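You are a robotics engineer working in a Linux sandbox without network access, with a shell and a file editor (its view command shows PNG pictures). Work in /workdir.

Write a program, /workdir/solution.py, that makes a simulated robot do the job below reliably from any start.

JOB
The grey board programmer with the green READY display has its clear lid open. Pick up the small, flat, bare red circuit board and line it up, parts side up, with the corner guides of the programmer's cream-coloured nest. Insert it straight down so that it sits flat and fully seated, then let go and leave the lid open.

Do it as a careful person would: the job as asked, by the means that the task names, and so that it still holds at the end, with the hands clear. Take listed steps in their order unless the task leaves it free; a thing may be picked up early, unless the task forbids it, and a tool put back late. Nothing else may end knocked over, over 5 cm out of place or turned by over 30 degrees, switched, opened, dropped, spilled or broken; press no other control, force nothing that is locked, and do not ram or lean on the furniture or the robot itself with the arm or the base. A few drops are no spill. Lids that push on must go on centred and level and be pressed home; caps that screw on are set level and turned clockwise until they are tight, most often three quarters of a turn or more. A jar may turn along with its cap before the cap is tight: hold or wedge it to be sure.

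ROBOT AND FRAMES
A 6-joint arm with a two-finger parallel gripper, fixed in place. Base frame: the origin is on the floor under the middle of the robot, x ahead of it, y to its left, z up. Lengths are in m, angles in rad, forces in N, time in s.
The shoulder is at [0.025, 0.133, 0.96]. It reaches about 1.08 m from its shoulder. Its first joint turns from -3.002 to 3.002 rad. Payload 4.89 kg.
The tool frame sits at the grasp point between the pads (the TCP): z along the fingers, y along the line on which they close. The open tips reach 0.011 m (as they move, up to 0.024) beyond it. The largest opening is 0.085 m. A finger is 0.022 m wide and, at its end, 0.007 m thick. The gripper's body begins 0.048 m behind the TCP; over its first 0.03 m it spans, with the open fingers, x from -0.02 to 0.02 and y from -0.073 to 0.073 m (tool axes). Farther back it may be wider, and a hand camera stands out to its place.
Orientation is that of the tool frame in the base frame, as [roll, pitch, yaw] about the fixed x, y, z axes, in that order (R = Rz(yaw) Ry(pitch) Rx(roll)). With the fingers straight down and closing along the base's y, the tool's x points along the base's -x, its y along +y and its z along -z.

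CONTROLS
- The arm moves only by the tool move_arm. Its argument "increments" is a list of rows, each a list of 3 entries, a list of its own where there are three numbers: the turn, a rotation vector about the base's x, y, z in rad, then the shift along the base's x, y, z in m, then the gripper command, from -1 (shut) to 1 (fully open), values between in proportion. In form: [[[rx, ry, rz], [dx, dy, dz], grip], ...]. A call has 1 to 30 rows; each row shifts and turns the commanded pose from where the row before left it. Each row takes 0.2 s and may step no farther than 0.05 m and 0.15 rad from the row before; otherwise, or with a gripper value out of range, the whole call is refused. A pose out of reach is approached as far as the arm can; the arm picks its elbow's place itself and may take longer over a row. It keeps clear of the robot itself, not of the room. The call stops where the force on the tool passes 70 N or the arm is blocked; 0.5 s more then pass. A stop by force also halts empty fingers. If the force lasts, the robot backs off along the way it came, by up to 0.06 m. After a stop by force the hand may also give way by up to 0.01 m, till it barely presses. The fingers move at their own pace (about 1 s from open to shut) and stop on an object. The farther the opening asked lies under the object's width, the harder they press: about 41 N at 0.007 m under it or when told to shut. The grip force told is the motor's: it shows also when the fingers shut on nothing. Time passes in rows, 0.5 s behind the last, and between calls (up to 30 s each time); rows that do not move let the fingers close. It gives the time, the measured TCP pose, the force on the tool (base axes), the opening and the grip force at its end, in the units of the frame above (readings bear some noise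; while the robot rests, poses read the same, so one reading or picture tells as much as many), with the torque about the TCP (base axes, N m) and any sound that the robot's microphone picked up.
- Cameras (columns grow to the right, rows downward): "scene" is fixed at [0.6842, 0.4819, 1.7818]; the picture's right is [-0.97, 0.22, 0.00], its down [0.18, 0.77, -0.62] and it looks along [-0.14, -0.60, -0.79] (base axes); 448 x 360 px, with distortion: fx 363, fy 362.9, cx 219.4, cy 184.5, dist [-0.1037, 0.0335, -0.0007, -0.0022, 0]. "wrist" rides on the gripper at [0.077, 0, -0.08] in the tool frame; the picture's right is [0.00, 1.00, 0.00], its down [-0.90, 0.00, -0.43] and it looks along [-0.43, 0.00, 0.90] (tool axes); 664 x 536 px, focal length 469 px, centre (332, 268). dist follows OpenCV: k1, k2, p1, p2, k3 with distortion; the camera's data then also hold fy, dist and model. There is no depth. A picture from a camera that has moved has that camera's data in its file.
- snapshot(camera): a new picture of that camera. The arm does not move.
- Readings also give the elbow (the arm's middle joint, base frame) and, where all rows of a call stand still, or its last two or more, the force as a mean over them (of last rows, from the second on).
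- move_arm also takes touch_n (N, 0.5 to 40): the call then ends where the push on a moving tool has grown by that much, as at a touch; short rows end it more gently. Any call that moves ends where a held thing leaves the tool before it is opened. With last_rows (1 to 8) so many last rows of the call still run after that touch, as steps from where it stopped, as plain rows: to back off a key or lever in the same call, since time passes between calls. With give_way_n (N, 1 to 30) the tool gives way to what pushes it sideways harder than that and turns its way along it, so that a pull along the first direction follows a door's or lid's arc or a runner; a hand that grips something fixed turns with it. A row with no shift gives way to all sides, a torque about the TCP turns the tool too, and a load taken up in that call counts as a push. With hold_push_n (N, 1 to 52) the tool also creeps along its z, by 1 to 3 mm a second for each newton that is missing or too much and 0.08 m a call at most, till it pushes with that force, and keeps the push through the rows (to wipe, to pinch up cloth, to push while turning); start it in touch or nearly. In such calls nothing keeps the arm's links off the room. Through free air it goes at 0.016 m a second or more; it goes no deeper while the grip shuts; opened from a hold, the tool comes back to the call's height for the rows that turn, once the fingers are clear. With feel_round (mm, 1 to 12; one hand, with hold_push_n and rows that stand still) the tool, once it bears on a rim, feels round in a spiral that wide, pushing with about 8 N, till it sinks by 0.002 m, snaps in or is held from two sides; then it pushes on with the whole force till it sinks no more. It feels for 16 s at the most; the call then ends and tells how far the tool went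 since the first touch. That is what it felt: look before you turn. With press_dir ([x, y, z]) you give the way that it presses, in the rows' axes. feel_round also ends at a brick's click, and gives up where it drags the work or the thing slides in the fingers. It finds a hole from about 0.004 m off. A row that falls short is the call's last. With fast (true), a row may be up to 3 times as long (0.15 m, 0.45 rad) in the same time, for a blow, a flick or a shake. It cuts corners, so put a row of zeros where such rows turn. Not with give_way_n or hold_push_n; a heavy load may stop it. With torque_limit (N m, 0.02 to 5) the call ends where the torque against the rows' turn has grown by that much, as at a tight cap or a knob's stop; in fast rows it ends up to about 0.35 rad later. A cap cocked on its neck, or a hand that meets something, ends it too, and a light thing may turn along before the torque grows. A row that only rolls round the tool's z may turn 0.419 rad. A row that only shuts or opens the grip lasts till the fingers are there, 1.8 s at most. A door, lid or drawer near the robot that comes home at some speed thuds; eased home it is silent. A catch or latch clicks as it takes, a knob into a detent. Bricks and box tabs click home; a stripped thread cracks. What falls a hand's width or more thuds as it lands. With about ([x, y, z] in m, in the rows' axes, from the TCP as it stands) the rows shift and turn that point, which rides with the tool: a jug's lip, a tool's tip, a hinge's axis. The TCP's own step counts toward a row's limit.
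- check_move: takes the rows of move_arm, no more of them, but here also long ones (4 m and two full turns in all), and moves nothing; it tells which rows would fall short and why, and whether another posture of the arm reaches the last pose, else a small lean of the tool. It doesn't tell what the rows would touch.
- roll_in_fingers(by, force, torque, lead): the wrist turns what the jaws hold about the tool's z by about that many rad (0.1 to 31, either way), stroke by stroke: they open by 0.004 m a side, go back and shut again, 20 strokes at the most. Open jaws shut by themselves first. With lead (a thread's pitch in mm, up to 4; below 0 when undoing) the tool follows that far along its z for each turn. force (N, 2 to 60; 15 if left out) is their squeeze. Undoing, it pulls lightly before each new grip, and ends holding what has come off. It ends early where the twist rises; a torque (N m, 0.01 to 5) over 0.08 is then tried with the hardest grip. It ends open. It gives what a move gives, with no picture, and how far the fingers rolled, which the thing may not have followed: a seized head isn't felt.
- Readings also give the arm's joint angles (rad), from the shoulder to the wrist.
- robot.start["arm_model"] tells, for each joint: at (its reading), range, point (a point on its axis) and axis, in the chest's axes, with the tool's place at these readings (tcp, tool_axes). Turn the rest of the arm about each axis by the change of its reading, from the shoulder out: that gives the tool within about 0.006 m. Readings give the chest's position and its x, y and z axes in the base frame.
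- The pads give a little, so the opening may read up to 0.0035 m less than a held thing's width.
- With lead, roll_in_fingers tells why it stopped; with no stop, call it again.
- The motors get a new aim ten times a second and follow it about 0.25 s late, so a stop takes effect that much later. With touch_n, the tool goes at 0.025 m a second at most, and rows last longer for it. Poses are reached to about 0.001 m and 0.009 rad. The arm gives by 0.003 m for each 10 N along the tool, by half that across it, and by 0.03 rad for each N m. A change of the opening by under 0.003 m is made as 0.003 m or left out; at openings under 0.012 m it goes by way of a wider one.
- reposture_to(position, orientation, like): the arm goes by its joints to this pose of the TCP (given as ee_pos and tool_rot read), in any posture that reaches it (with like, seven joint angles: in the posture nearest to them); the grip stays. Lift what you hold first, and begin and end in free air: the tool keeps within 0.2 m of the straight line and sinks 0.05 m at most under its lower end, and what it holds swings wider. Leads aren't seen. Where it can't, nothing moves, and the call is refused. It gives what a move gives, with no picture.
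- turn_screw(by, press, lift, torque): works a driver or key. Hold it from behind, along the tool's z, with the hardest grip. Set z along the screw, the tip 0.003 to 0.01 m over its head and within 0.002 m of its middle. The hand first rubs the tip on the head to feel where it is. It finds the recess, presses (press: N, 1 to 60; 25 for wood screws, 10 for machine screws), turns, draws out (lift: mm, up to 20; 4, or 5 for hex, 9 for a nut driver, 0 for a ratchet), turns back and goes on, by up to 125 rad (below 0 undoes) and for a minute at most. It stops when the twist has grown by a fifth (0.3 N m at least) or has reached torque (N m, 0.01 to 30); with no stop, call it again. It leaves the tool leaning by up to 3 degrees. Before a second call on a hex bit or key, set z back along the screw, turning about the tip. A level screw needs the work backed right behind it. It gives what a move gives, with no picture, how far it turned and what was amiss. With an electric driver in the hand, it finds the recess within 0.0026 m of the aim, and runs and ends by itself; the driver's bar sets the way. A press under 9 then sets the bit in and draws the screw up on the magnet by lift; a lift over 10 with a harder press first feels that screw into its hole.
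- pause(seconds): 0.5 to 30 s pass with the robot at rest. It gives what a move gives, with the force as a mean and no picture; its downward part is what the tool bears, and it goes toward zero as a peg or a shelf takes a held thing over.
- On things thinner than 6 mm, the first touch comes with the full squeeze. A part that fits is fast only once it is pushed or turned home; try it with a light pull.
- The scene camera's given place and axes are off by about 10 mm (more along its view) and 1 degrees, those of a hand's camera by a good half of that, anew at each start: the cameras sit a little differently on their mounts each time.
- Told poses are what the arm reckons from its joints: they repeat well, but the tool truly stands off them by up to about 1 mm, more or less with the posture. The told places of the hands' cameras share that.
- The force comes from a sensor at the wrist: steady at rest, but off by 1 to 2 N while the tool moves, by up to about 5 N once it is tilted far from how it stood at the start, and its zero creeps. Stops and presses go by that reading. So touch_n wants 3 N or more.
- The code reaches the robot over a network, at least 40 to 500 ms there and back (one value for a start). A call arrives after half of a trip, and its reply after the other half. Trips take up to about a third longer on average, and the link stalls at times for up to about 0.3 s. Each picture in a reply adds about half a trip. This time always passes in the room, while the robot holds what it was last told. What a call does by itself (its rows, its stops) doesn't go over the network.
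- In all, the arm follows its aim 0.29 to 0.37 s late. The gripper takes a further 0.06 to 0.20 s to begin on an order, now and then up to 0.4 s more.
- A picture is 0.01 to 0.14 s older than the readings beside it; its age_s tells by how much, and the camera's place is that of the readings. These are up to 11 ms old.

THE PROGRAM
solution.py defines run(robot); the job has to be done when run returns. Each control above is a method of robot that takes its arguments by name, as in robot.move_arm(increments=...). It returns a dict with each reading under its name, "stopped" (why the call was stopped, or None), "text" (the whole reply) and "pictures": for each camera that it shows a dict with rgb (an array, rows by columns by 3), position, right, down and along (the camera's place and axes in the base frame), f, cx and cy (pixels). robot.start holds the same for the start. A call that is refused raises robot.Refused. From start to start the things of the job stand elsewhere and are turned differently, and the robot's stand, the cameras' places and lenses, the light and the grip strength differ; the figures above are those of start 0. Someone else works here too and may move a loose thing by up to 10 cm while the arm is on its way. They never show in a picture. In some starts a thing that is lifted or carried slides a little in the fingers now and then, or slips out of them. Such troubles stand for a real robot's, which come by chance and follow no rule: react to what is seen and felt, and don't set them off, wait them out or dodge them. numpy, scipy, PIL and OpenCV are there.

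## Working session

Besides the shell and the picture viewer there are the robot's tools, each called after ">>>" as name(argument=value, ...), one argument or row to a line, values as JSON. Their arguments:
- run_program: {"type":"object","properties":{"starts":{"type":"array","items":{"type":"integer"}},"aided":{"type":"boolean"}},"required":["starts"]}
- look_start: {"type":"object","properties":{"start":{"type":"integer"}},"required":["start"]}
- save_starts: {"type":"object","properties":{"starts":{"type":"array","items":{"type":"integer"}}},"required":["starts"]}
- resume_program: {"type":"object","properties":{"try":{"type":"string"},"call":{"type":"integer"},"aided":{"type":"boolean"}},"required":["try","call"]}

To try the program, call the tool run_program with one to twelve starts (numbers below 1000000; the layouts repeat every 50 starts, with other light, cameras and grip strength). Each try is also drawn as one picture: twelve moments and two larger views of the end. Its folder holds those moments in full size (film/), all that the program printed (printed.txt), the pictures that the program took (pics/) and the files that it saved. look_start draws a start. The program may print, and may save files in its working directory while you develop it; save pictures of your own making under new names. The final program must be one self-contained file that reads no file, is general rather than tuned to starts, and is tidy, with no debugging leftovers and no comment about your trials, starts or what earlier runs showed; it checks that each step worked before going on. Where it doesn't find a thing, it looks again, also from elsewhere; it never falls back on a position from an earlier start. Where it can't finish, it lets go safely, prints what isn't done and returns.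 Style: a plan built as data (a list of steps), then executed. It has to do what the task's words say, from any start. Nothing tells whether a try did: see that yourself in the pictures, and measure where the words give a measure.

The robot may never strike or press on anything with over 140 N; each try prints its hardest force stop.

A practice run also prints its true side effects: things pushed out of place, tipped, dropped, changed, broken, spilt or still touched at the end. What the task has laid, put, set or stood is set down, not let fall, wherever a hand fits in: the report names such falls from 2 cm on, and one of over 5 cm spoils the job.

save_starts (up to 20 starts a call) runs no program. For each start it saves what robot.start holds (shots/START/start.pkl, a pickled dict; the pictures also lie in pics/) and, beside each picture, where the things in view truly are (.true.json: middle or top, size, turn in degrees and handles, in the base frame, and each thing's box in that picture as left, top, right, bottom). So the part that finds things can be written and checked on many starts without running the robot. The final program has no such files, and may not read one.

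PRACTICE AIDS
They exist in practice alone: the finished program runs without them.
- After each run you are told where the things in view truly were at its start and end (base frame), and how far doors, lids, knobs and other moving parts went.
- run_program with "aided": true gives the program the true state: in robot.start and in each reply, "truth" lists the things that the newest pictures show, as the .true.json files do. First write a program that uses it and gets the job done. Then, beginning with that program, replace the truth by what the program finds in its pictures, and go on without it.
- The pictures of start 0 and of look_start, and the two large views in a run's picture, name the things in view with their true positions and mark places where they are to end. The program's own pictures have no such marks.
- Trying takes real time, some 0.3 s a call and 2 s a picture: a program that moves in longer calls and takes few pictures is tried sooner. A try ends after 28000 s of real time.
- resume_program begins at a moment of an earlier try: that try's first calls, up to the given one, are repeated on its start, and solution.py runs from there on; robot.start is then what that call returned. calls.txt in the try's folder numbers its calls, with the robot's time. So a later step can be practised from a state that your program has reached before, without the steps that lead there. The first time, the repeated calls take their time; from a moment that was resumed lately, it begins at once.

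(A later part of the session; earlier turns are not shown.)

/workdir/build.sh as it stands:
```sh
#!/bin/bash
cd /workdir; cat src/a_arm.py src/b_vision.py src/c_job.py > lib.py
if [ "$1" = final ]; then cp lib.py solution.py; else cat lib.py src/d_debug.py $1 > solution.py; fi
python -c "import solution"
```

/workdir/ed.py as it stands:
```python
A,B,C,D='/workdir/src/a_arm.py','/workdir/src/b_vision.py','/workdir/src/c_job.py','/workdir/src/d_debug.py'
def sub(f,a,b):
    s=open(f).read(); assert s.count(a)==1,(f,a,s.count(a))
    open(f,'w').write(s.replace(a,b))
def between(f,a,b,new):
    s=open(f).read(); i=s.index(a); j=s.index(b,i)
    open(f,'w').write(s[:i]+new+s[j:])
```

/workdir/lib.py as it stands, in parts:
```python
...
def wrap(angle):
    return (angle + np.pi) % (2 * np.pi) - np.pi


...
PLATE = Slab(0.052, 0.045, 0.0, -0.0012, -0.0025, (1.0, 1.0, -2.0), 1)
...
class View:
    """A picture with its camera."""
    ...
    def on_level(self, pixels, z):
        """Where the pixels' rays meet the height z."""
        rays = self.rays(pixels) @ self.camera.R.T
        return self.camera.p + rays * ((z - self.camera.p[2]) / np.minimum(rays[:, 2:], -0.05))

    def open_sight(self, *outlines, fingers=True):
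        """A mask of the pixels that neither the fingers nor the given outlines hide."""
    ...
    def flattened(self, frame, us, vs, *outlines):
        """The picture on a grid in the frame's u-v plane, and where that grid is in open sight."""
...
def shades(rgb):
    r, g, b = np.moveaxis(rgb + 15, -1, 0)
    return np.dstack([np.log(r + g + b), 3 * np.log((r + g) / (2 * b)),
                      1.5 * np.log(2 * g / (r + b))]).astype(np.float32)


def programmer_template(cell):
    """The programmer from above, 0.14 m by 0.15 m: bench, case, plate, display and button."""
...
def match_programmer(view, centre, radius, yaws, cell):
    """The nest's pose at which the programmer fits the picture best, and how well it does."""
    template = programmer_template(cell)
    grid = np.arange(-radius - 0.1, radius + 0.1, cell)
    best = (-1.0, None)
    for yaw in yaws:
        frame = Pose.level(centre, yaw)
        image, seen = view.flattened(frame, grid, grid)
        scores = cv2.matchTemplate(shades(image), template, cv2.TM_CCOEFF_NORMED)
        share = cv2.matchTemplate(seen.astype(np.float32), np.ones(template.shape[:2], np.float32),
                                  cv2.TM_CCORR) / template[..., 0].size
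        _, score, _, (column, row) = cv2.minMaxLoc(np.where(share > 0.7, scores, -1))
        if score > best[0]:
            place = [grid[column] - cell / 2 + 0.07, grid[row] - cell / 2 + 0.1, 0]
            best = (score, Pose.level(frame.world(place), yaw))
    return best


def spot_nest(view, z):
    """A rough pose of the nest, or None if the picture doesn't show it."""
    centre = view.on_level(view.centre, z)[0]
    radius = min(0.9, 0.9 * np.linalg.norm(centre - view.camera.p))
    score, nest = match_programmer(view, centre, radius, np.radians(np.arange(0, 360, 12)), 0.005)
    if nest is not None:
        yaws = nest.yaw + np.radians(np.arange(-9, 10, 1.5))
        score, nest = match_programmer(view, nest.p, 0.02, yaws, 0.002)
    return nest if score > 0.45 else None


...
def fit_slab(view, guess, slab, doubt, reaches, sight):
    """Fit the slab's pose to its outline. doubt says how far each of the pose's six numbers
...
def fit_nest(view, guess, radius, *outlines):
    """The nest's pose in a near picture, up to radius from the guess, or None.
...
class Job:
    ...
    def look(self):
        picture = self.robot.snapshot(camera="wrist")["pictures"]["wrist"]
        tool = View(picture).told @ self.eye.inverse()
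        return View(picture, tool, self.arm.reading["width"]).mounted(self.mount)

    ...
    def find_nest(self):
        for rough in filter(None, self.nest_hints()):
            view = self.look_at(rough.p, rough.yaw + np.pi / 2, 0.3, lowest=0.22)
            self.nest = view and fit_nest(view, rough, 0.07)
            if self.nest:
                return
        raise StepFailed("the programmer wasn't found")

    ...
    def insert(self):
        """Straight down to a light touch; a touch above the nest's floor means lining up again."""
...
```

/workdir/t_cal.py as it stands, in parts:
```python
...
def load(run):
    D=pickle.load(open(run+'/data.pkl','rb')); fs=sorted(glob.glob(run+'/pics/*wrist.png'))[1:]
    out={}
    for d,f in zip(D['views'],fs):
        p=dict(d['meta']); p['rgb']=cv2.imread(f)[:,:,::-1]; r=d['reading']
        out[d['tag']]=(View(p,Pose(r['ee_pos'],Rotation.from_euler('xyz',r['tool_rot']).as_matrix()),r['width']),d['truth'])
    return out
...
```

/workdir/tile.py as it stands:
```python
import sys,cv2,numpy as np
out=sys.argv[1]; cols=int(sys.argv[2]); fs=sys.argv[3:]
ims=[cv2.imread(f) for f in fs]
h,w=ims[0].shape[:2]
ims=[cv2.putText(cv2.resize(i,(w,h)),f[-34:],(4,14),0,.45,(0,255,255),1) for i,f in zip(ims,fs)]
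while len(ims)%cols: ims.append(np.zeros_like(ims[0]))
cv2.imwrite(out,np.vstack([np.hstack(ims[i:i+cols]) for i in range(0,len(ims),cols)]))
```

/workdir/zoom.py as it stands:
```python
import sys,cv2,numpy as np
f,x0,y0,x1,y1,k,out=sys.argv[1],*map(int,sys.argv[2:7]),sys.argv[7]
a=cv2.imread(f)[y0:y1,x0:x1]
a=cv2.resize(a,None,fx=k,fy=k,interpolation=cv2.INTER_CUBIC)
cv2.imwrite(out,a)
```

>>> run_program(
  starts=[260,261,262,263,264,265,266,267,268,269,270,271],
)

```text
start 260: the program ran to its end; ended at 95 s after 72 calls; force stops 0; side effects: none; picture: runs/047_start260/film.png
truly, at the start (base frame, m): circuit board middle [0.87, -0.014, 0.906], turned 88.0 degrees; programmer's nest top [0.797, -0.25, 0.942], turned -90.0 degrees; flash button middle [0.727, -0.293, 0.943], slid to -0.0 (shut 0.0, open 0.002)
truly, at the end (base frame, m): circuit board middle [0.797, -0.25, 0.945], turned -90.0 degrees; programmer's nest top [0.797, -0.25, 0.942], turned -90.0 degrees; flash button middle [0.727, -0.293, 0.943], slid to -0.0 (shut 0.0, open 0.002)
truly, parts that move: flash button slides from 0 (shut) to 2 (open) mm: -0 at the start, -0 to -0 on the way, -0 at the end; programmer lid turns from 0 (shut) to 105 (open) degrees: 105 at the start, 105 to 105 on the way, 105 at the end; hand pump plunger slides from 0 (shut) to 35 (open) mm: -0 at the start, -0 to -0 on the way, -0 at the end; red vent tap turns from 0 (shut) to 90 (open) degrees: 90 at the start, 90 to 90 on the way, 90 at the end; ribbed union nut turns from 0 (shut) to 360 (open) degrees: -0 at the start, -0 to -0 on the way, -0 at the end; board test button slides from 0 (shut) to 0 (open) mm: -0 at the start, -0 to -0 on the way, -0 at the end
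The board is seated in the nest and the hand is clear.

start 261: the program ran to its end; ended at 266 s after 177 calls; force stops 0; side effects: none; picture: runs/047_start261/film.png
truly, at the start (base frame, m): circuit board middle [0.645, -0.749, 0.906], turned 86.0 degrees; programmer's nest top [0.175, -0.811, 0.942], turned -135.0 degrees; probe lead plug middle [0.524, -0.494, 0.905], turned 31.0 degrees; white probe lead middle [0.552, -0.502, 0.905]; brass check valve middle [0.676, -0.392, 0.925], turned 50.0 degrees; printed meter cover middle [0.699, -0.312, 0.928], turned -42.0 degrees
truly, at the end (base frame, m): circuit board middle [0.175, -0.811, 0.945], turned -135.0 degrees; programmer's nest top [0.175, -0.811, 0.942], turned -135.0 degrees; probe lead plug middle [0.524, -0.494, 0.905], turned 31.0 degrees; white probe lead middle [0.552, -0.502, 0.905]; brass check valve middle [0.676, -0.392, 0.925], turned 50.0 degrees; printed meter cover middle [0.699, -0.312, 0.928], turned -42.0 degrees
truly, parts that move: programmer lid turns from 0 (shut) to 105 (open) degrees: 105 at the start, 105 to 105 on the way, 105 at the end; hand pump plunger slides from 0 (shut) to 35 (open) mm: -0 at the start, -0 to -0 on the way, -0 at the end; flash button slides from 0 (shut) to 2 (open) mm: -0 at the start, -0 to -0 on the way, -0 at the end; red vent tap turns from 0 (shut) to 90 (open) degrees: 90 at the start, 90 to 90 on the way, 90 at the end; ribbed union nut turns from 0 (shut) to 360 (open) degrees: -0 at the start, -0 to -0 on the way, -0 at the end; grey union nut turns from 0 (shut) to 360 (open) degrees: 0 at the start, 0 to 0 on the way, 0 at the end; board test button slides from 0 (shut) to 0 (open) mm: -0 at the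 start, -0 to -0 on the way, -0 at the end
check the grip: this grip doesn't fit the nest, so the board is laid down for a new one
carry it over the nest: stopped in row 10: the force on the tool changed by as much as was asked
insert it: the board doesn't go down into the nest
The board is seated in the nest and the hand is clear.

start 262: the program ran to its end; ended at 75 s after 68 calls; force stops 0; side effects: none; picture: runs/047_start262/film.png
truly, at the start (base frame, m): circuit board middle [0.852, -0.012, 0.906], turned -34.0 degrees; programmer's nest top [0.747, -0.25, 0.942], turned -90.0 degrees; flash button middle [0.677, -0.293, 0.943], slid to -0.0 (shut 0.0, open 0.002); hand pump plunger middle [0.766, -0.41, 1.022], slid to -0.0 (shut 0.0, open 0.035); board programmer middle [0.735, -0.25, 0.927], turned -90.0 degrees; red vent tap middle [0.722, -0.492, 0.953], turned to 90.0 degrees (shut 0.0, open 90.0); air proof tester middle [0.73, -0.45, 0.942], turned -90.0 degrees; programmer lid middle [0.82, -0.25, 1.008], turned to 105.0 degrees (shut 0.0, open 105.0); brass port plug middle [0.766, -0.484, 0.96], turned -90.0 degrees
truly, at the end (base frame, m): circuit board middle [0.747, -0.25, 0.945], turned -90.0 degrees; programmer's nest top [0.747, -0.25, 0.942], turned -90.0 degrees; flash button middle [0.677, -0.293, 0.943], slid to -0.0 (shut 0.0, open 0.002); hand pump plunger middle [0.766, -0.41, 1.022], slid to -0.0 (shut 0.0, open 0.035); board programmer middle [0.735, -0.25, 0.927], turned -90.0 degrees; air proof tester middle [0.73, -0.45, 0.942], turned -90.0 degrees; programmer lid middle [0.82, -0.25, 1.008], turned to 105.0 degrees (shut 0.0, open 105.0); brass port plug middle [0.766, -0.484, 0.96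], turned -90.0 degrees
truly, parts that move: flash button slides from 0 (shut) to 2 (open) mm: -0 at the start, -0 to -0 on the way, -0 at the end; hand pump plunger slides from 0 (shut) to 35 (open) mm: -0 at the start, -0 to -0 on the way, -0 at the end; red vent tap turns from 0 (shut) to 90 (open) degrees: 90 at the start, 90 to 90 on the way, 90 at the end; programmer lid turns from 0 (shut) to 105 (open) degrees: 105 at the start, 105 to 105 on the way, 105 at the end; ribbed union nut turns from 0 (shut) to 360 (open) degrees: -0 at the start, -0 to -0 on the way, -0 at the end; board test button slides from 0 (shut) to 0 (open) mm: -0 at the start, -0 to -0 on the way, -0 at the end
The board is seated in the nest and the hand is clear.

start 263: the program ran to its end; ended at 104 s after 66 calls; force stops 0; side effects: none; picture: runs/047_start263/film.png
truly, at the start (base frame, m): circuit board middle [0.835, 0.111, 0.906], turned -104.0 degrees; programmer's nest top [0.797, -0.25, 0.942], turned -90.0 degrees; display lens middle [0.78, -0.03, 0.904], turned -90.0 degrees; flash button middle [0.727, -0.293, 0.943], slid to -0.0 (shut 0.0, open 0.002); board programmer middle [0.785, -0.25, 0.927], turned -90.0 degrees; programmer lid middle [0.87, -0.25, 1.008], turned to 105.0 degrees (shut 0.0, open 105.0)
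truly, at the end (base frame, m): circuit board middle [0.797, -0.25, 0.945], turned -90.0 degrees; programmer's nest top [0.797, -0.25, 0.942], turned -90.0 degrees; display lens middle [0.78, -0.03, 0.904], turned -90.0 degrees; flash button middle [0.727, -0.293, 0.943], slid to -0.0 (shut 0.0, open 0.002); board programmer middle [0.785, -0.25, 0.927], turned -90.0 degrees; programmer lid middle [0.87, -0.25, 1.008], turned to 105.0 degrees (shut 0.0, open 105.0)
truly, parts that move: flash button slides from 0 (shut) to 2 (open) mm: -0 at the start, -0 to -0 on the way, -0 at the end; programmer lid turns from 0 (shut) to 105 (open) degrees: 105 at the start, 105 to 105 on the way, 105 at the end; hand pump plunger slides from 0 (shut) to 35 (open) mm: -0 at the start, -0 to -0 on the way, -0 at the end; red vent tap turns from 0 (shut) to 90 (open) degrees: 90 at the start, 90 to 90 on the way, 90 at the end; ribbed union nut turns from 0 (shut) to 360 (open) degrees: 0 at the start, 0 to 0 on the way, 0 at the end; meter power button slides from 0 (shut) to 1 (open) mm: -0 at the start, -0 to -0 on the way, -0 at the end; board test button slides from 0 (shut) to 0 (open) mm: -0 at the start, -0 to -0 on the way, -0 at the end
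The board is seated in the nest and the hand is clear.

start 264: the program ran to its end; ended at 119 s after 92 calls; force stops 0; side effects: none; picture: runs/047_start264/film.png
truly, at the start (base frame, m): circuit board middle [0.89, -0.049, 0.906], turned 74.0 degrees; programmer's nest top [0.747, -0.25, 0.942], turned -90.0 degrees; flash button middle [0.677, -0.293, 0.943], slid to -0.0 (shut 0.0, open 0.002)
truly, at the end (base frame, m): circuit board middle [0.747, -0.25, 0.945], turned -90.0 degrees; programmer's nest top [0.747, -0.25, 0.942], turned -90.0 degrees; flash button middle [0.677, -0.293, 0.943], slid to -0.0 (shut 0.0, open 0.002)
truly, parts that move: flash button slides from 0 (shut) to 2 (open) mm: -0 at the start, -0 to -0 on the way, -0 at the end; programmer lid turns from 0 (shut) to 105 (open) degrees: 105 at the start, 105 to 105 on the way, 105 at the end; hand pump plunger slides from 0 (shut) to 35 (open) mm: -0 at the start, -0 to -0 on the way, -0 at the end; red vent tap turns from 0 (shut) to 90 (open) degrees: 90 at the start, 90 to 90 on the way, 90 at the end; ribbed union nut turns from 0 (shut) to 360 (open) degrees: -0 at the start, -0 to -0 on the way, -0 at the end; board test button slides from 0 (shut) to 0 (open) mm: -0 at the start, -0 to -0 on the way, -0 at the end
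check the grip: this grip doesn't fit the nest, so the board is laid down for a new one
The board is seated in the nest and the hand is clear.

start 265: the program ran to its end; ended at 113 s after 90 calls; force stops 0; side effects: none; picture: runs/047_start265/film.png
truly, at the start (base frame, m): circuit board middle [0.967, 0.03, 0.906], turned -103.0 degrees; programmer's nest top [0.797, -0.2, 0.942], turned -90.0 degrees
truly, at the end (base frame, m): circuit board middle [0.797, -0.2, 0.945], turned -90.0 degrees; programmer's nest top [0.797, -0.2, 0.942], turned -90.0 degrees
truly, parts that move: programmer lid turns from 0 (shut) to 105 (open) degrees: 105 at the start, 105 to 105 on the way, 105 at the end; hand pump plunger slides from 0 (shut) to 35 (open) mm: -0 at the start, -0 to -0 on the way, -0 at the end; red vent tap turns from 0 (shut) to 90 (open) degrees: 90 at the start, 90 to 90 on the way, 90 at the end; flash button slides from 0 (shut) to 2 (open) mm: -0 at the start, -0 to -0 on the way, -0 at the end; ribbed union nut turns from 0 (shut) to 360 (open) degrees: -0 at the start, -0 to -0 on the way, -0 at the end; board test button slides from 0 (shut) to 0 (open) mm: -0 at the start, -0 to -0 on the way, -0 at the end
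check the grip: this grip doesn't fit the nest, so the board is laid down for a new one
The board is seated in the nest and the hand is clear.

start 266: the program ran to its end; ended at 84 s after 66 calls; force stops 0; side effects: none; picture: runs/047_start266/film.png
truly, at the start (base frame, m): circuit board middle [0.859, 0.086, 0.906], turned -168.0 degrees; programmer's nest top [0.847, -0.25, 0.942], turned -90.0 degrees
truly, at the end (base frame, m): circuit board middle [0.847, -0.25, 0.945], turned -90.0 degrees; programmer's nest top [0.847, -0.25, 0.942], turned -90.0 degrees
truly, parts that move: programmer lid turns from 0 (shut) to 105 (open) degrees: 105 at the start, 105 to 105 on the way, 105 at the end; flash button slides from 0 (shut) to 2 (open) mm: -0 at the start, -0 to -0 on the way, -0 at the end; hand pump plunger slides from 0 (shut) to 35 (open) mm: -0 at the start, -0 to -0 on the way, -0 at the end; red vent tap turns from 0 (shut) to 90 (open) degrees: 90 at the start, 90 to 90 on the way, 90 at the end; ribbed union nut turns from 0 (shut) to 360 (open) degrees: -0 at the start, -0 to -0 on the way, -0 at the end; board test button slides from 0 (shut) to 0 (open) mm: -0 at the start, -0 to -0 on the way, -0 at the end
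The board is seated in the nest and the hand is clear.

start 267: the program ran to its end; ended at 108 s after 70 calls; force stops 0; side effects: none; picture: runs/047_start267/film.png
truly, at the start (base frame, m): circuit board middle [0.771, -0.007, 0.906], turned 170.0 degrees; programmer's nest top [0.797, -0.3, 0.942], turned -90.0 degrees; flash button middle [0.727, -0.343, 0.943], slid to -0.0 (shut 0.0, open 0.002); board programmer middle [0.785, -0.3, 0.927], turned -90.0 degrees; programmer lid middle [0.87, -0.3, 1.008], turned to 105.0 degrees (shut 0.0, open 105.0); hand pump plunger middle [0.816, -0.46, 1.022], slid to -0.0 (shut 0.0, open 0.035); display lens middle [0.78, -0.08, 0.904], turned -90.0 degrees
truly, at the end (base frame, m): circuit board middle [0.797, -0.3, 0.945], turned -90.0 degrees; programmer's nest top [0.797, -0.3, 0.942], turned -90.0 degrees; flash button middle [0.727, -0.343, 0.943], slid to -0.0 (shut 0.0, open 0.002); board programmer middle [0.785, -0.3, 0.927], turned -90.0 degrees; programmer lid middle [0.87, -0.3, 1.008], turned to 105.0 degrees (shut 0.0, open 105.0); hand pump plunger middle [0.816, -0.46, 1.022], slid to -0.0 (shut 0.0, open 0.035); display lens middle [0.78, -0.08, 0.904], turned -90.0 degrees
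truly, parts that move: flash button slides from 0 (shut) to 2 (open) mm: -0 at the start, -0 to -0 on the way, -0 at the end; programmer lid turns from 0 (shut) to 105 (open) degrees: 105 at the start, 105 to 105 on the way, 105 at the end; hand pump plunger slides from 0 (shut) to 35 (open) mm: -0 at the start, -0 to -0 on the way, -0 at the end; red vent tap turns from 0 (shut) to 90 (open) degrees: 90 at the start, 90 to 90 on the way, 90 at the end; ribbed union nut turns from 0 (shut) to 360 (open) degrees: -0 at the start, -0 to -0 on the way, -0 at the end; meter power button slides from 0 (shut) to 1 (open) mm: -0 at the start, -0 to -0 on the way, -0 at the end; board test button slides from 0 (shut) to 0 (open) mm: -0 at the start, -0 to -0 on the way, -0 at the end
The board is seated in the nest and the hand is clear.

start 268: the program ran to its end; ended at 121 s after 108 calls; force stops 0; side effects: none; picture: runs/047_start268/film.png
truly, at the start (base frame, m): circuit board middle [0.764, 0.101, 0.906], turned -124.0 degrees; programmer's nest top [0.797, -0.25, 0.942], turned -90.0 degrees; flash button middle [0.727, -0.293, 0.943], slid to -0.0 (shut 0.0, open 0.002)
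truly, at the end (base frame, m): circuit board middle [0.797, -0.25, 0.945], turned -90.0 degrees; programmer's nest top [0.797, -0.25, 0.942], turned -90.0 degrees; flash button middle [0.727, -0.293, 0.943], slid to -0.0 (shut 0.0, open 0.002)
truly, parts that move: flash button slides from 0 (shut) to 2 (open) mm: -0 at the start, -0 to -0 on the way, -0 at the end; programmer lid turns from 0 (shut) to 105 (open) degrees: 105 at the start, 105 to 105 on the way, 105 at the end; hand pump plunger slides from 0 (shut) to 35 (open) mm: -0 at the start, -0 to -0 on the way, -0 at the end; red vent tap turns from 0 (shut) to 90 (open) degrees: 90 at the start, 90 to 90 on the way, 90 at the end; ribbed union nut turns from 0 (shut) to 360 (open) degrees: -0 at the start, -0 to -0 on the way, -0 at the end; board test button slides from 0 (shut) to 0 (open) mm: -0 at the start, -0 to -0 on the way, -0 at the end
pinch the board: the board isn't where it was
carry the board to the programmer: stopped in row 11: the held thing left the tool
The board is seated in the nest and the hand is clear.

start 269: the program ran to its end; ended at 136 s after 111 calls; force stops 0; side effects: none; picture: runs/047_start269/film.png
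truly, at the start (base frame, m): circuit board middle [0.972, 0.024, 0.906], turned 67.0 degrees; programmer's nest top [0.797, -0.2, 0.942], turned -90.0 degrees; flash button middle [0.727, -0.243, 0.943], slid to -0.0 (shut 0.0, open 0.002)
truly, at the end (base frame, m): circuit board middle [0.797, -0.2, 0.945], turned -90.0 degrees; programmer's nest top [0.797, -0.2, 0.942], turned -90.0 degrees; flash button middle [0.727, -0.243, 0.943], slid to -0.0 (shut 0.0, open 0.002)
truly, parts that move: flash button slides from 0 (shut) to 2 (open) mm: -0 at the start, -0 to -0 on the way, -0 at the end; programmer lid turns from 0 (shut) to 105 (open) degrees: 105 at the start, 105 to 105 on the way, 105 at the end; hand pump plunger slides from 0 (shut) to 35 (open) mm: -0 at the start, -0 to -0 on the way, -0 at the end; red vent tap turns from 0 (shut) to 90 (open) degrees: 90 at the start, 90 to 90 on the way, 90 at the end; ribbed union nut turns from 0 (shut) to 360 (open) degrees: -0 at the start, -0 to -0 on the way, -0 at the end; board test button slides from 0 (shut) to 0 (open) mm: -0 at the start, -0 to -0 on the way, -0 at the end
check the grip: this grip doesn't fit the nest, so the board is laid down for a new one
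pinch the board: the board isn't where it was
The board is seated in the nest and the hand is clear.

start 270: the program ran to its end; ended at 150 s after 97 calls; force stops 0; side effects: none; picture: runs/047_start270/film.png
truly, at the start (base frame, m): circuit board middle [0.931, -0.071, 0.906], turned 154.0 degrees; programmer's nest top [0.797, -0.3, 0.942], turned -90.0 degrees; display lens middle [0.78, -0.08, 0.904], turned -90.0 degrees; flash button middle [0.727, -0.343, 0.943], slid to -0.0 (shut 0.0, open 0.002); board programmer middle [0.785, -0.3, 0.927], turned -90.0 degrees; programmer lid middle [0.87, -0.3, 1.008], turned to 105.0 degrees (shut 0.0, open 105.0)
truly, at the end (base frame, m): circuit board middle [0.797, -0.3, 0.945], turned -90.0 degrees; programmer's nest top [0.797, -0.3, 0.942], turned -90.0 degrees; display lens middle [0.78, -0.08, 0.904], turned -90.0 degrees; flash button middle [0.727, -0.343, 0.943], slid to -0.0 (shut 0.0, open 0.002); board programmer middle [0.785, -0.3, 0.927], turned -90.0 degrees; programmer lid middle [0.87, -0.3, 1.008], turned to 105.0 degrees (shut 0.0, open 105.0)
truly, parts that move: flash button slides from 0 (shut) to 2 (open) mm: -0 at the start, -0 to -0 on the way, -0 at the end; programmer lid turns from 0 (shut) to 105 (open) degrees: 105 at the start, 105 to 105 on the way, 105 at the end; hand pump plunger slides from 0 (shut) to 35 (open) mm: -0 at the start, -0 to -0 on the way, -0 at the end; red vent tap turns from 0 (shut) to 90 (open) degrees: 90 at the start, 90 to 90 on the way, 90 at the end; ribbed union nut turns from 0 (shut) to 360 (open) degrees: -0 at the start, -0 to -0 on the way, -0 at the end; board test button slides from 0 (shut) to 0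 (open) mm: -0 at the start, -0 to -0 on the way, -0 at the end
pinch the board: the board isn't where it was
check the grip: this grip doesn't fit the nest, so the board is laid down for a new one
The board is seated in the nest and the hand is clear.

start 271: the program ran to its end; ended at 186 s after 215 calls; force stops 0; side effects: none; picture: runs/047_start271/film.png
truly, at the start (base frame, m): circuit board middle [0.85, -0.043, 0.906], turned -177.0 degrees; programmer's nest top [0.797, -0.3, 0.942], turned -90.0 degrees
truly, at the end (base frame, m): circuit board middle [0.85, -0.043, 0.906], turned -177.0 degrees; programmer's nest top [0.797, -0.3, 0.942], turned -90.0 degrees
truly, parts that move: hand pump plunger slides from 0 (shut) to 35 (open) mm: -0 at the start, -0 to -0 on the way, -0 at the end; programmer lid turns from 0 (shut) to 105 (open) degrees: 105 at the start, 105 to 105 on the way, 105 at the end; flash button slides from 0 (shut) to 2 (open) mm: -0 at the start, -0 to -0 on the way, -0 at the end; red vent tap turns from 0 (shut) to 90 (open) degrees: 90 at the start, 90 to 90 on the way, 90 at the end
measure the nest: the nest was seen from too few sides
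measure the nest: the nest was seen from too few sides
measure the nest: the nest was seen from too few sides
measure the nest: the nest was seen from too few sides
measure the nest: the nest was seen from too few sides
measure the nest: the nest was seen from too few sides
measure the nest: the nest was seen from too few sides
measure the nest: the nest was seen from too few sides
measure the nest: the nest was seen from too few sides
measure the nest: the nest was seen from too few sides
Not done: measure the nest, find the board, pinch the board, check the grip, carry the board to the programmer, carry it over the nest, line it up with the guides, insert it, let go, check that it is seated
```

```bash
cd /workdir && python - <<'EOF'
import glob,cv2,numpy as np
fs=sorted(glob.glob('runs/047_start271/pics/*wrist.png'))
print(len(fs))
ims=[]
for f in fs[1:9]:
    a=cv2.resize(cv2.imread(f),(332,268),interpolation=cv2.INTER_AREA)
    cv2.putText(a,f.split('/')[-1][:3],(2,14),0,.5,(0,255,255),1); ims.append(a)
cv2.imwrite('pics/m271.png',np.vstack([np.hstack(ims[i:i+4]) for i in range(0,len(ims),4)]))
EOF
cat > /tmp/t.py <<'EOF'
import sys,json,glob; sys.path.insert(0,'/workdir')
from lib import *
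np.set_printoptions(suppress=True,precision=1)
fs=sorted(glob.glob('runs/047_start271/pics/*wrist.png'))
for f in fs[1:9]:
    j=json.load(open(f[:-4]+'.json')); j['rgb']=cv2.imread(f)[:,:,::-1]
    v=View(j)
    s,g=match_programmer(v,np.array([0.797,-0.3,0.942]),0.04,-np.pi/2+np.radians([-4,-2,0,2,4]),0.002)
    n,share,c=fit_slab(v,g,PLATE,[0.01]*3+[.02,.02,.05],(16,8,4,2),v.open_sight())
    print(f[-13:],round(s,2),np.round(g.p*1e3,1),round(np.degrees(g.yaw),1),'fit',np.round(n.p*1e3,1),round(share,2),c)
EOF
python /tmp/t.py
```

```text
59
004_wrist.png 0.71 [ 799.9 -303.1  942. ] -92.0 fit [ 799.3 -293.8  929.1] 1.0 [24 24 24 24]
007_wrist.png 0.67 [ 806.  -301.3  942. ] -92.0 fit [ 800.5 -293.2  928.7] 0.9 [24 18 20 24]
012_wrist.png 0.71 [ 802. -301.  942.] -90.0 fit [ 805.4 -295.8  930.1] 1.0 [24 24 24 24]
015_wrist.png 0.67 [ 798. -307.  942.] -90.0 fit [ 797.9 -293.4  929.1] 1.0 [24 24 24 24]
018_wrist.png 0.72 [ 800.  -301.1  942. ] -92.0 fit [ 798.9 -293.2  929.5] 1.0 [24 24 24 24]
022_wrist.png 0.68 [ 806.  -301.3  942. ] -92.0 fit [ 801.1 -292.8  928.1] 0.9 [24 18 20 24]
025_wrist.png 0.71 [ 802. -301.  942.] -90.0 fit [ 804.3 -295.6  929.4] 1.0 [24 24 24 24]
030_wrist.png 0.67 [ 802.  -301.2  942. ] -92.0 fit [ 803.  -294.5  928.7] 1.0 [24 24 24 24]
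```

View /workdir/pics/m271.png

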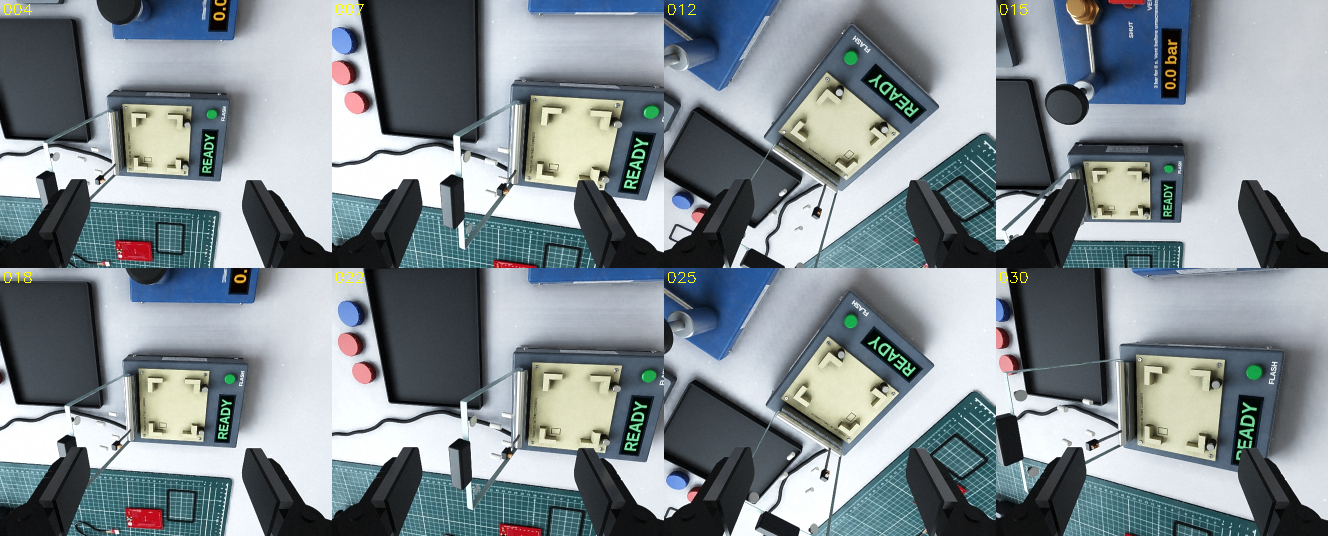

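```bash
cd /workdir && cat > /tmp/t.py <<'EOF'
import sys,json,glob,time; sys.path.insert(0,'/workdir')
from lib import *
np.set_printoptions(suppress=True,precision=1)
def load(f):
    j=json.load(open(f[:-4]+'.json')); j['rgb']=cv2.imread(f)[:,:,::-1]; return View(j)
v=load('runs/047_start271/pics/000_scene.png')
g=spot_nest(v,0.942); print('scene',np.round(g.p*1e3),np.degrees(g.yaw))
for cell in (0.005,0.002):
  print(cell,[(y,round(match_programmer(v,np.array([0.797,-0.3,0.942]),0.05,np.radians([y-6,y,y+6]),cell)[0],2)) for y in (-90,0,90,180)])
v=load('runs/047_start271/pics/004_wrist.png')
print('near',[(y,round(match_programmer(v,np.array([0.797,-0.3,0.942]),0.05,np.radians([y-4,y,y+4]),0.002)[0],2)) for y in (-90,0,90,180)])
t=time.time(); g=spot_nest(v,0.942); print('near',np.round(g.p*1e3),np.degrees(g.yaw),round(time.time()-t,2))
EOF
python /tmp/t.py; python zoom.py runs/047_start271/pics/000_scene.png 0 0 448 360 2 pics/s271.png
```

```text
scene [ 785. -312.  942.] 0.0
0.005 [(-90, 0.71), (0, 0.63), (90, 0.51), (180, 0.54)]
0.002 [(-90, 0.69), (0, 0.59), (90, 0.48), (180, 0.5)]
near [(-90, 0.71), (0, 0.5), (90, 0.43), (180, 0.45)]
near [ 800. -303.  942.] -91.5 0.7
```

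View /workdir/pics/s271.png

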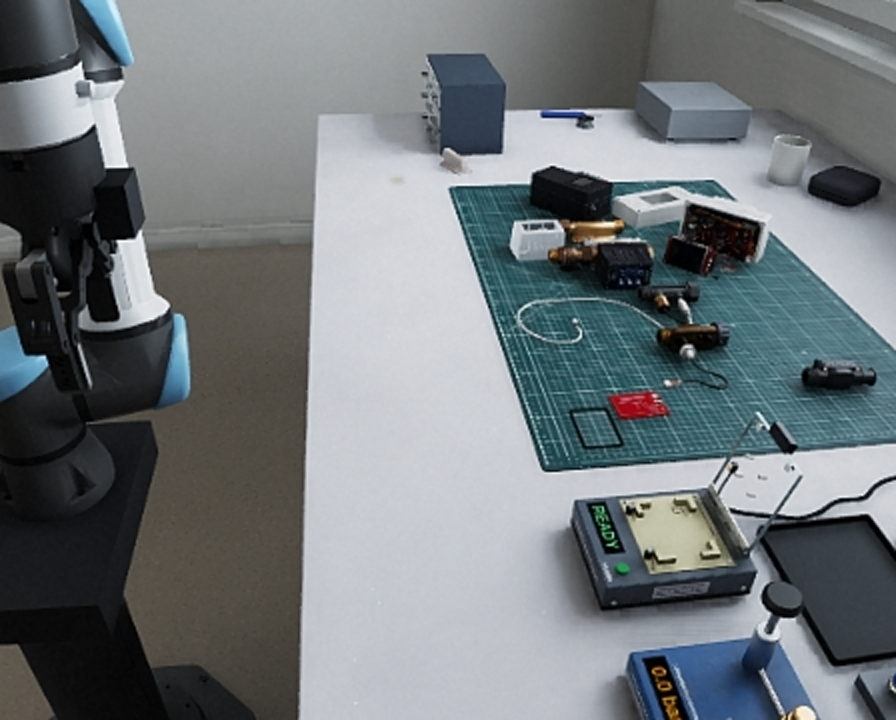

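```bash
cd /workdir && python - <<'EOF'
from ed import *
sub(B,'''        yaws = nest.yaw + np.radians(np.arange(-9, 10, 1.5))
        score, nest = match_programmer(view, nest.p, 0.02, yaws, 0.002)
''','''        # The plate is nearly square, so each quarter turn gets a closer look.
        yaws = nest.yaw + np.radians(np.add.outer([0, 90, 180, 270], np.arange(-9, 10, 1.5))).ravel()
        score, nest = match_programmer(view, nest.p, 0.03, yaws, 0.002)
''')
sub(C,'''            self.nest = view and fit_nest(view, rough, 0.07)
''','''            nearer = view and spot_nest(view, rough.p[2])
            self.nest = nearer and fit_nest(view, nearer, 0.02)
''')
EOF
./build.sh; cat > t_head.py <<'EOF'
import sys,json,glob,re,os
os.environ['OMP_NUM_THREADS']='1'
from multiprocessing import Pool
from lib import *
cv2.setNumThreads(1)
def load(f):
    j=json.load(open(f[:-4]+'.json')); j['rgb']=cv2.imread(f)[:,:,::-1]; return View(j)
def one(d):
    fs=sorted(glob.glob(d+'/pics/*wrist.png'))
    if len(fs)<8: return None
    out=[d]
    for f in (d+'/pics/000_scene.png',fs[1],fs[-1]):
        v=load(f); g=spot_nest(v,0.942)
        if g is None: out.append(None); continue
        sc=[match_programmer(v,g.p,0.03,g.yaw+q*np.pi/2+np.radians([-4,0,4]),0.002)[0] for q in range(4)]
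        out.append((round(np.degrees(wrap(g.yaw))),round(sc[0],2),round(sc[0]-max(sc[1:]),2)))
    return out
seen={}
for d in sorted(glob.glob('runs/0[2-4]*_start*')):
    if len(glob.glob(d+'/pics/*wrist.png'))>=8: seen[d.split('start')[1]]=d
with Pool(os.cpu_count()) as p: R=[r for r in p.map(one,list(seen.values())) if r]
print(len(R))
for k,name in ((1,'scene'),(2,'near'),(3,'last')):
    ok=[r[k] for r in R if r[k]]
    print(name,'none',[r[0][5:] for r in R if not r[k]][:12],'odd',[(r[0][5:],r[k][0]) for r in R if r[k] and abs(r[k][0]+90)>6][:14])
    print('   score min/5%/med',np.percentile([o[1] for o in ok],[0,5,50]).round(2),'margin',np.percentile([o[2] for o in ok],[0,5,50]).round(2))
EOF
time python t_head.py
```

```text
109
scene none [] odd [('028_start161', -136), ('030_start47', 67), ('037_start211', -135), ('047_start261', -135)]
   score min/5%/med [0.52 0.72 0.79] margin [0.05 0.11 0.16]
near none [] odd [('028_start161', -135), ('030_start47', 90), ('037_start211', -135), ('047_start261', -135)]
   score min/5%/med [0.58 0.74 0.8 ] margin [0.15 0.17 0.21]
last none ['033_start49'] odd [('028_start161', -135), ('037_start211', -135), ('047_start261', -134)]
   score min/5%/med [0.45 0.51 0.56] margin [0.08 0.1  0.13]
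real	3m49.395s
user	7m3.672s
sys	0m24.240s
```

```bash
cd /workdir && python - <<'EOF'
import glob,cv2,numpy as np
fs=sorted(glob.glob('runs/047_start261/pics/*wrist.png'))
snaps=[l.split()[:2] for l in open('runs/047_start261/calls.txt') if 'snapshot' in l]
print(len(fs),len(snaps))
ims=[]
for f,s in list(zip(fs[1:],snaps))[-30:]:
    a=cv2.resize(cv2.imread(f)[150:],(260,151),interpolation=cv2.INTER_AREA)
    cv2.putText(a,f.split('/')[-1][:3]+' call %s %ss'%tuple(s),(2,14),0,.45,(0,255,255),1); ims.append(a)
cv2.imwrite('pics/m261.png',np.vstack([np.hstack(ims[i:i+6]) for i in range(0,len(ims),6)]))
EOF
```

```text
45 44
```

View /workdir/pics/m261.png

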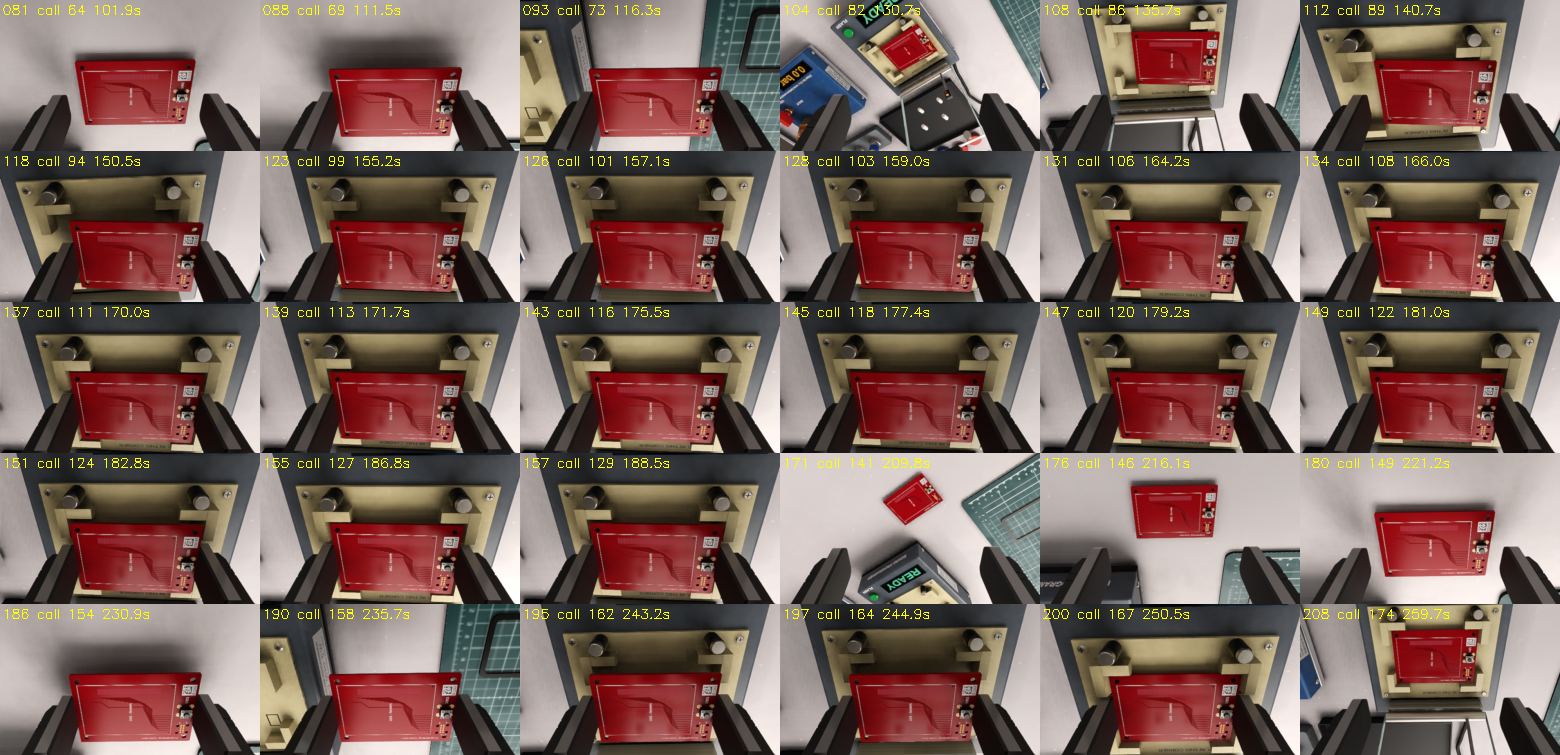

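```bash
cd /workdir && d=runs/030_start47; head -14 $d/log.txt | cut -c1-150; cat $d/printed.txt | head -5; python tile.py pics/t47.png 3 $d/pics/000_scene.png $(ls $d/pics/*wrist.png | sed -n 2,3p)
```

```text
carry the board to the programmer: stopped in row 9: the held thing left the tool
The board is seated in the nest and the hand is clear.head: cannot open 'runs/030_start47/log.txt' for reading: No such file or directory
```

View /workdir/pics/t47.png

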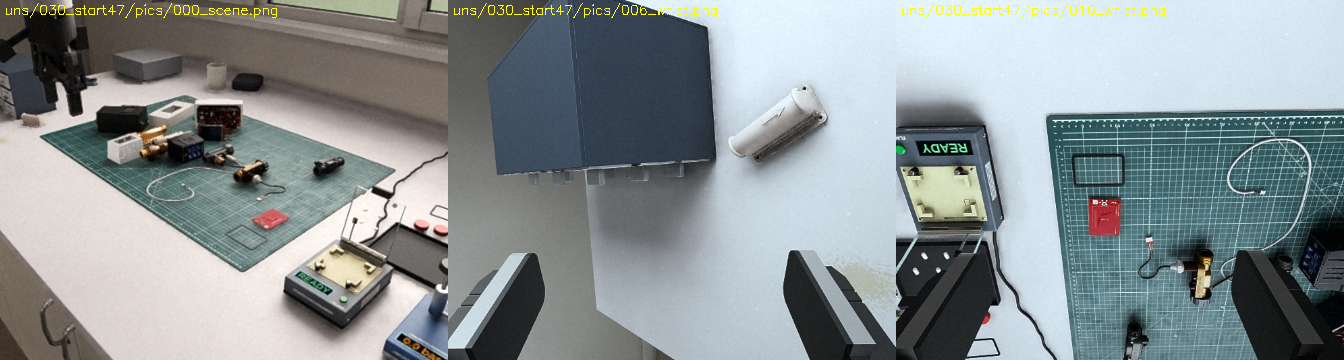

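```bash
cd /workdir && cat > t_cream.py <<'EOF'
import sys,json,glob,re,os
from multiprocessing import Pool
from lib import *
cv2.setNumThreads(1)
def load(f):
    j=json.load(open(f[:-4]+'.json')); j['rgb']=cv2.imread(f)[:,:,::-1]; return View(j)
def cream(v,g):
    us,vs=np.arange(-69,70,2)*1e-3,np.arange(-99,50,2)*1e-3
    y=shades(v.flattened(g,us,vs)[0])[...,1]; t=programmer_template(0.002)[...,1]
    return [round(float(x),2) for x in (y[t>.5].mean()-y[t<=.5].mean(), y[t>.5].mean()-y[abs(t)<.01].mean(), y[t>.5].mean())]
if __name__=='__main__':
    v=load('runs/030_start47/pics/000_scene.png'); g=spot_nest(v,0.942)
    print('false',g.p.round(2),match_programmer(v,g.p,0.02,[g.yaw],0.002)[0],cream(v,g),'centre',v.on_level(v.centre,0.942).round(2),v.camera.p)
    for cell in (.005,.002):
        s,t=match_programmer(v,np.array([.747,-.25,.942]),0.05,np.radians([-96,-90,-84]),cell); print('true',s,cream(v,t))
    v=load('runs/030_start47/pics/006_wrist.png'); g=spot_nest(v,0.942); print('false near',cream(v,g))
    seen={}
    for d in sorted(glob.glob('runs/0[2-4]*_start*')):
        if len(glob.glob(d+'/pics/*wrist.png'))>=8 and int(d.split('start')[1])%50!=11: seen[d.split('start')[1]]=d
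    C=[]
    for d in seen.values():
        row=[]
        fs=sorted(glob.glob(d+'/pics/*wrist.png'))
        for f in (d+'/pics/000_scene.png',fs[2],fs[-1]):
            v=load(f); s,t=match_programmer(v,np.array([.78,-.35,.942]),0.25,np.radians([-90]),0.005)
            row+=cream(v,t) if s>.45 else [np.nan]*3
        C.append(row)
    print(np.nanpercentile(C,[0,5,50],axis=0).round(2))
EOF
python t_cream.py
```

```text
false [0.69 1.23 0.94] 0.5137192606925964 [0.37, 0.34, 0.16] centre [[0.81 0.13 0.94]] [ 0.1847 -0.5228  1.442 ]
true 0.5287531018257141 [0.56, 0.62, 0.62]
true 0.48510342836380005 [0.57, 0.63, 0.62]
false near [0.52, 0.52, 0.02]
[[0.54 0.59 0.35 0.62 0.48 0.31 0.76 0.57 0.43]
 [0.68 0.61 0.47 0.68 0.53 0.42 1.4  1.3  1.08]
 [0.82 0.8  0.74 0.8  0.7  0.7  1.6  1.55 1.49]]
```

```bash
cd /workdir && python - <<'EOF'
from ed import *
sub(B,'''    """The nest's pose at which the programmer fits the picture best, and how well it does."""
    template = programmer_template(cell)
''','''    """The nest's pose at which the programmer fits the picture best, and how well it does.
    A match counts for less where the plate isn't yellower than its surroundings."""
    template = programmer_template(cell)
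    plate = template[..., 1] > 0.5
    contrast = np.where(plate, 1 / plate.sum(), -1 / (~plate).sum()).astype(np.float32)
''')
sub(B,'''        scores = cv2.matchTemplate(shades(image), template, cv2.TM_CCOEFF_NORMED)
''','''        image = shades(image)
        scores = cv2.matchTemplate(image, template, cv2.TM_CCOEFF_NORMED)
        scores *= np.clip(cv2.matchTemplate(image[..., 1], contrast, cv2.TM_CCORR) / 0.5, 0, 1)
''')
EOF
./build.sh; time python t_head.py
cat > /tmp/t.py <<'EOF'
import sys; sys.path.insert(0,'/workdir')
from t_cream import *
v=load('runs/030_start47/pics/006_wrist.png'); g=spot_nest(v,0.942); print('cabinet accepted:',bool(g and fit_nest(v,g,0.02)))
v=load('runs/047_start271/pics/000_scene.png'); print(np.degrees(spot_nest(v,0.942).yaw))
v=load('runs/047_start271/pics/004_wrist.png'); print(np.degrees(fit_nest(v,spot_nest(v,0.942),0.02).yaw))
EOF
python /tmp/t.py
```

```text
109
scene none [] odd [('028_start161', -136), ('030_start47', 0), ('037_start211', -135), ('047_start261', -135)]
   score min/5%/med [0.48 0.72 0.79] margin [0.05 0.11 0.16]
near none [] odd [('028_start161', -135), ('030_start47', 90), ('037_start211', -135), ('047_start261', -135)]
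   score min/5%/med [0.58 0.74 0.8 ] margin [0.15 0.17 0.21]
last none ['036_start45', '033_start49', '039_start227'] odd [('028_start161', -135), ('037_start211', -135), ('047_start261', -134)]
   score min/5%/med [0.47 0.51 0.56] margin [0.08 0.1  0.13]
cabinet accepted: False
-88.5
-90.29195296836805
real	4m16.737s
user	7m55.526s
sys	0m25.349s
```

```bash
cd /workdir && ./build.sh final && cp solution.py final_v5.py && rm -rf src_v5 && cp -r src src_v5 && awk 'length>110{print FNR": "length}' solution.py
```

```text
(no output)
```

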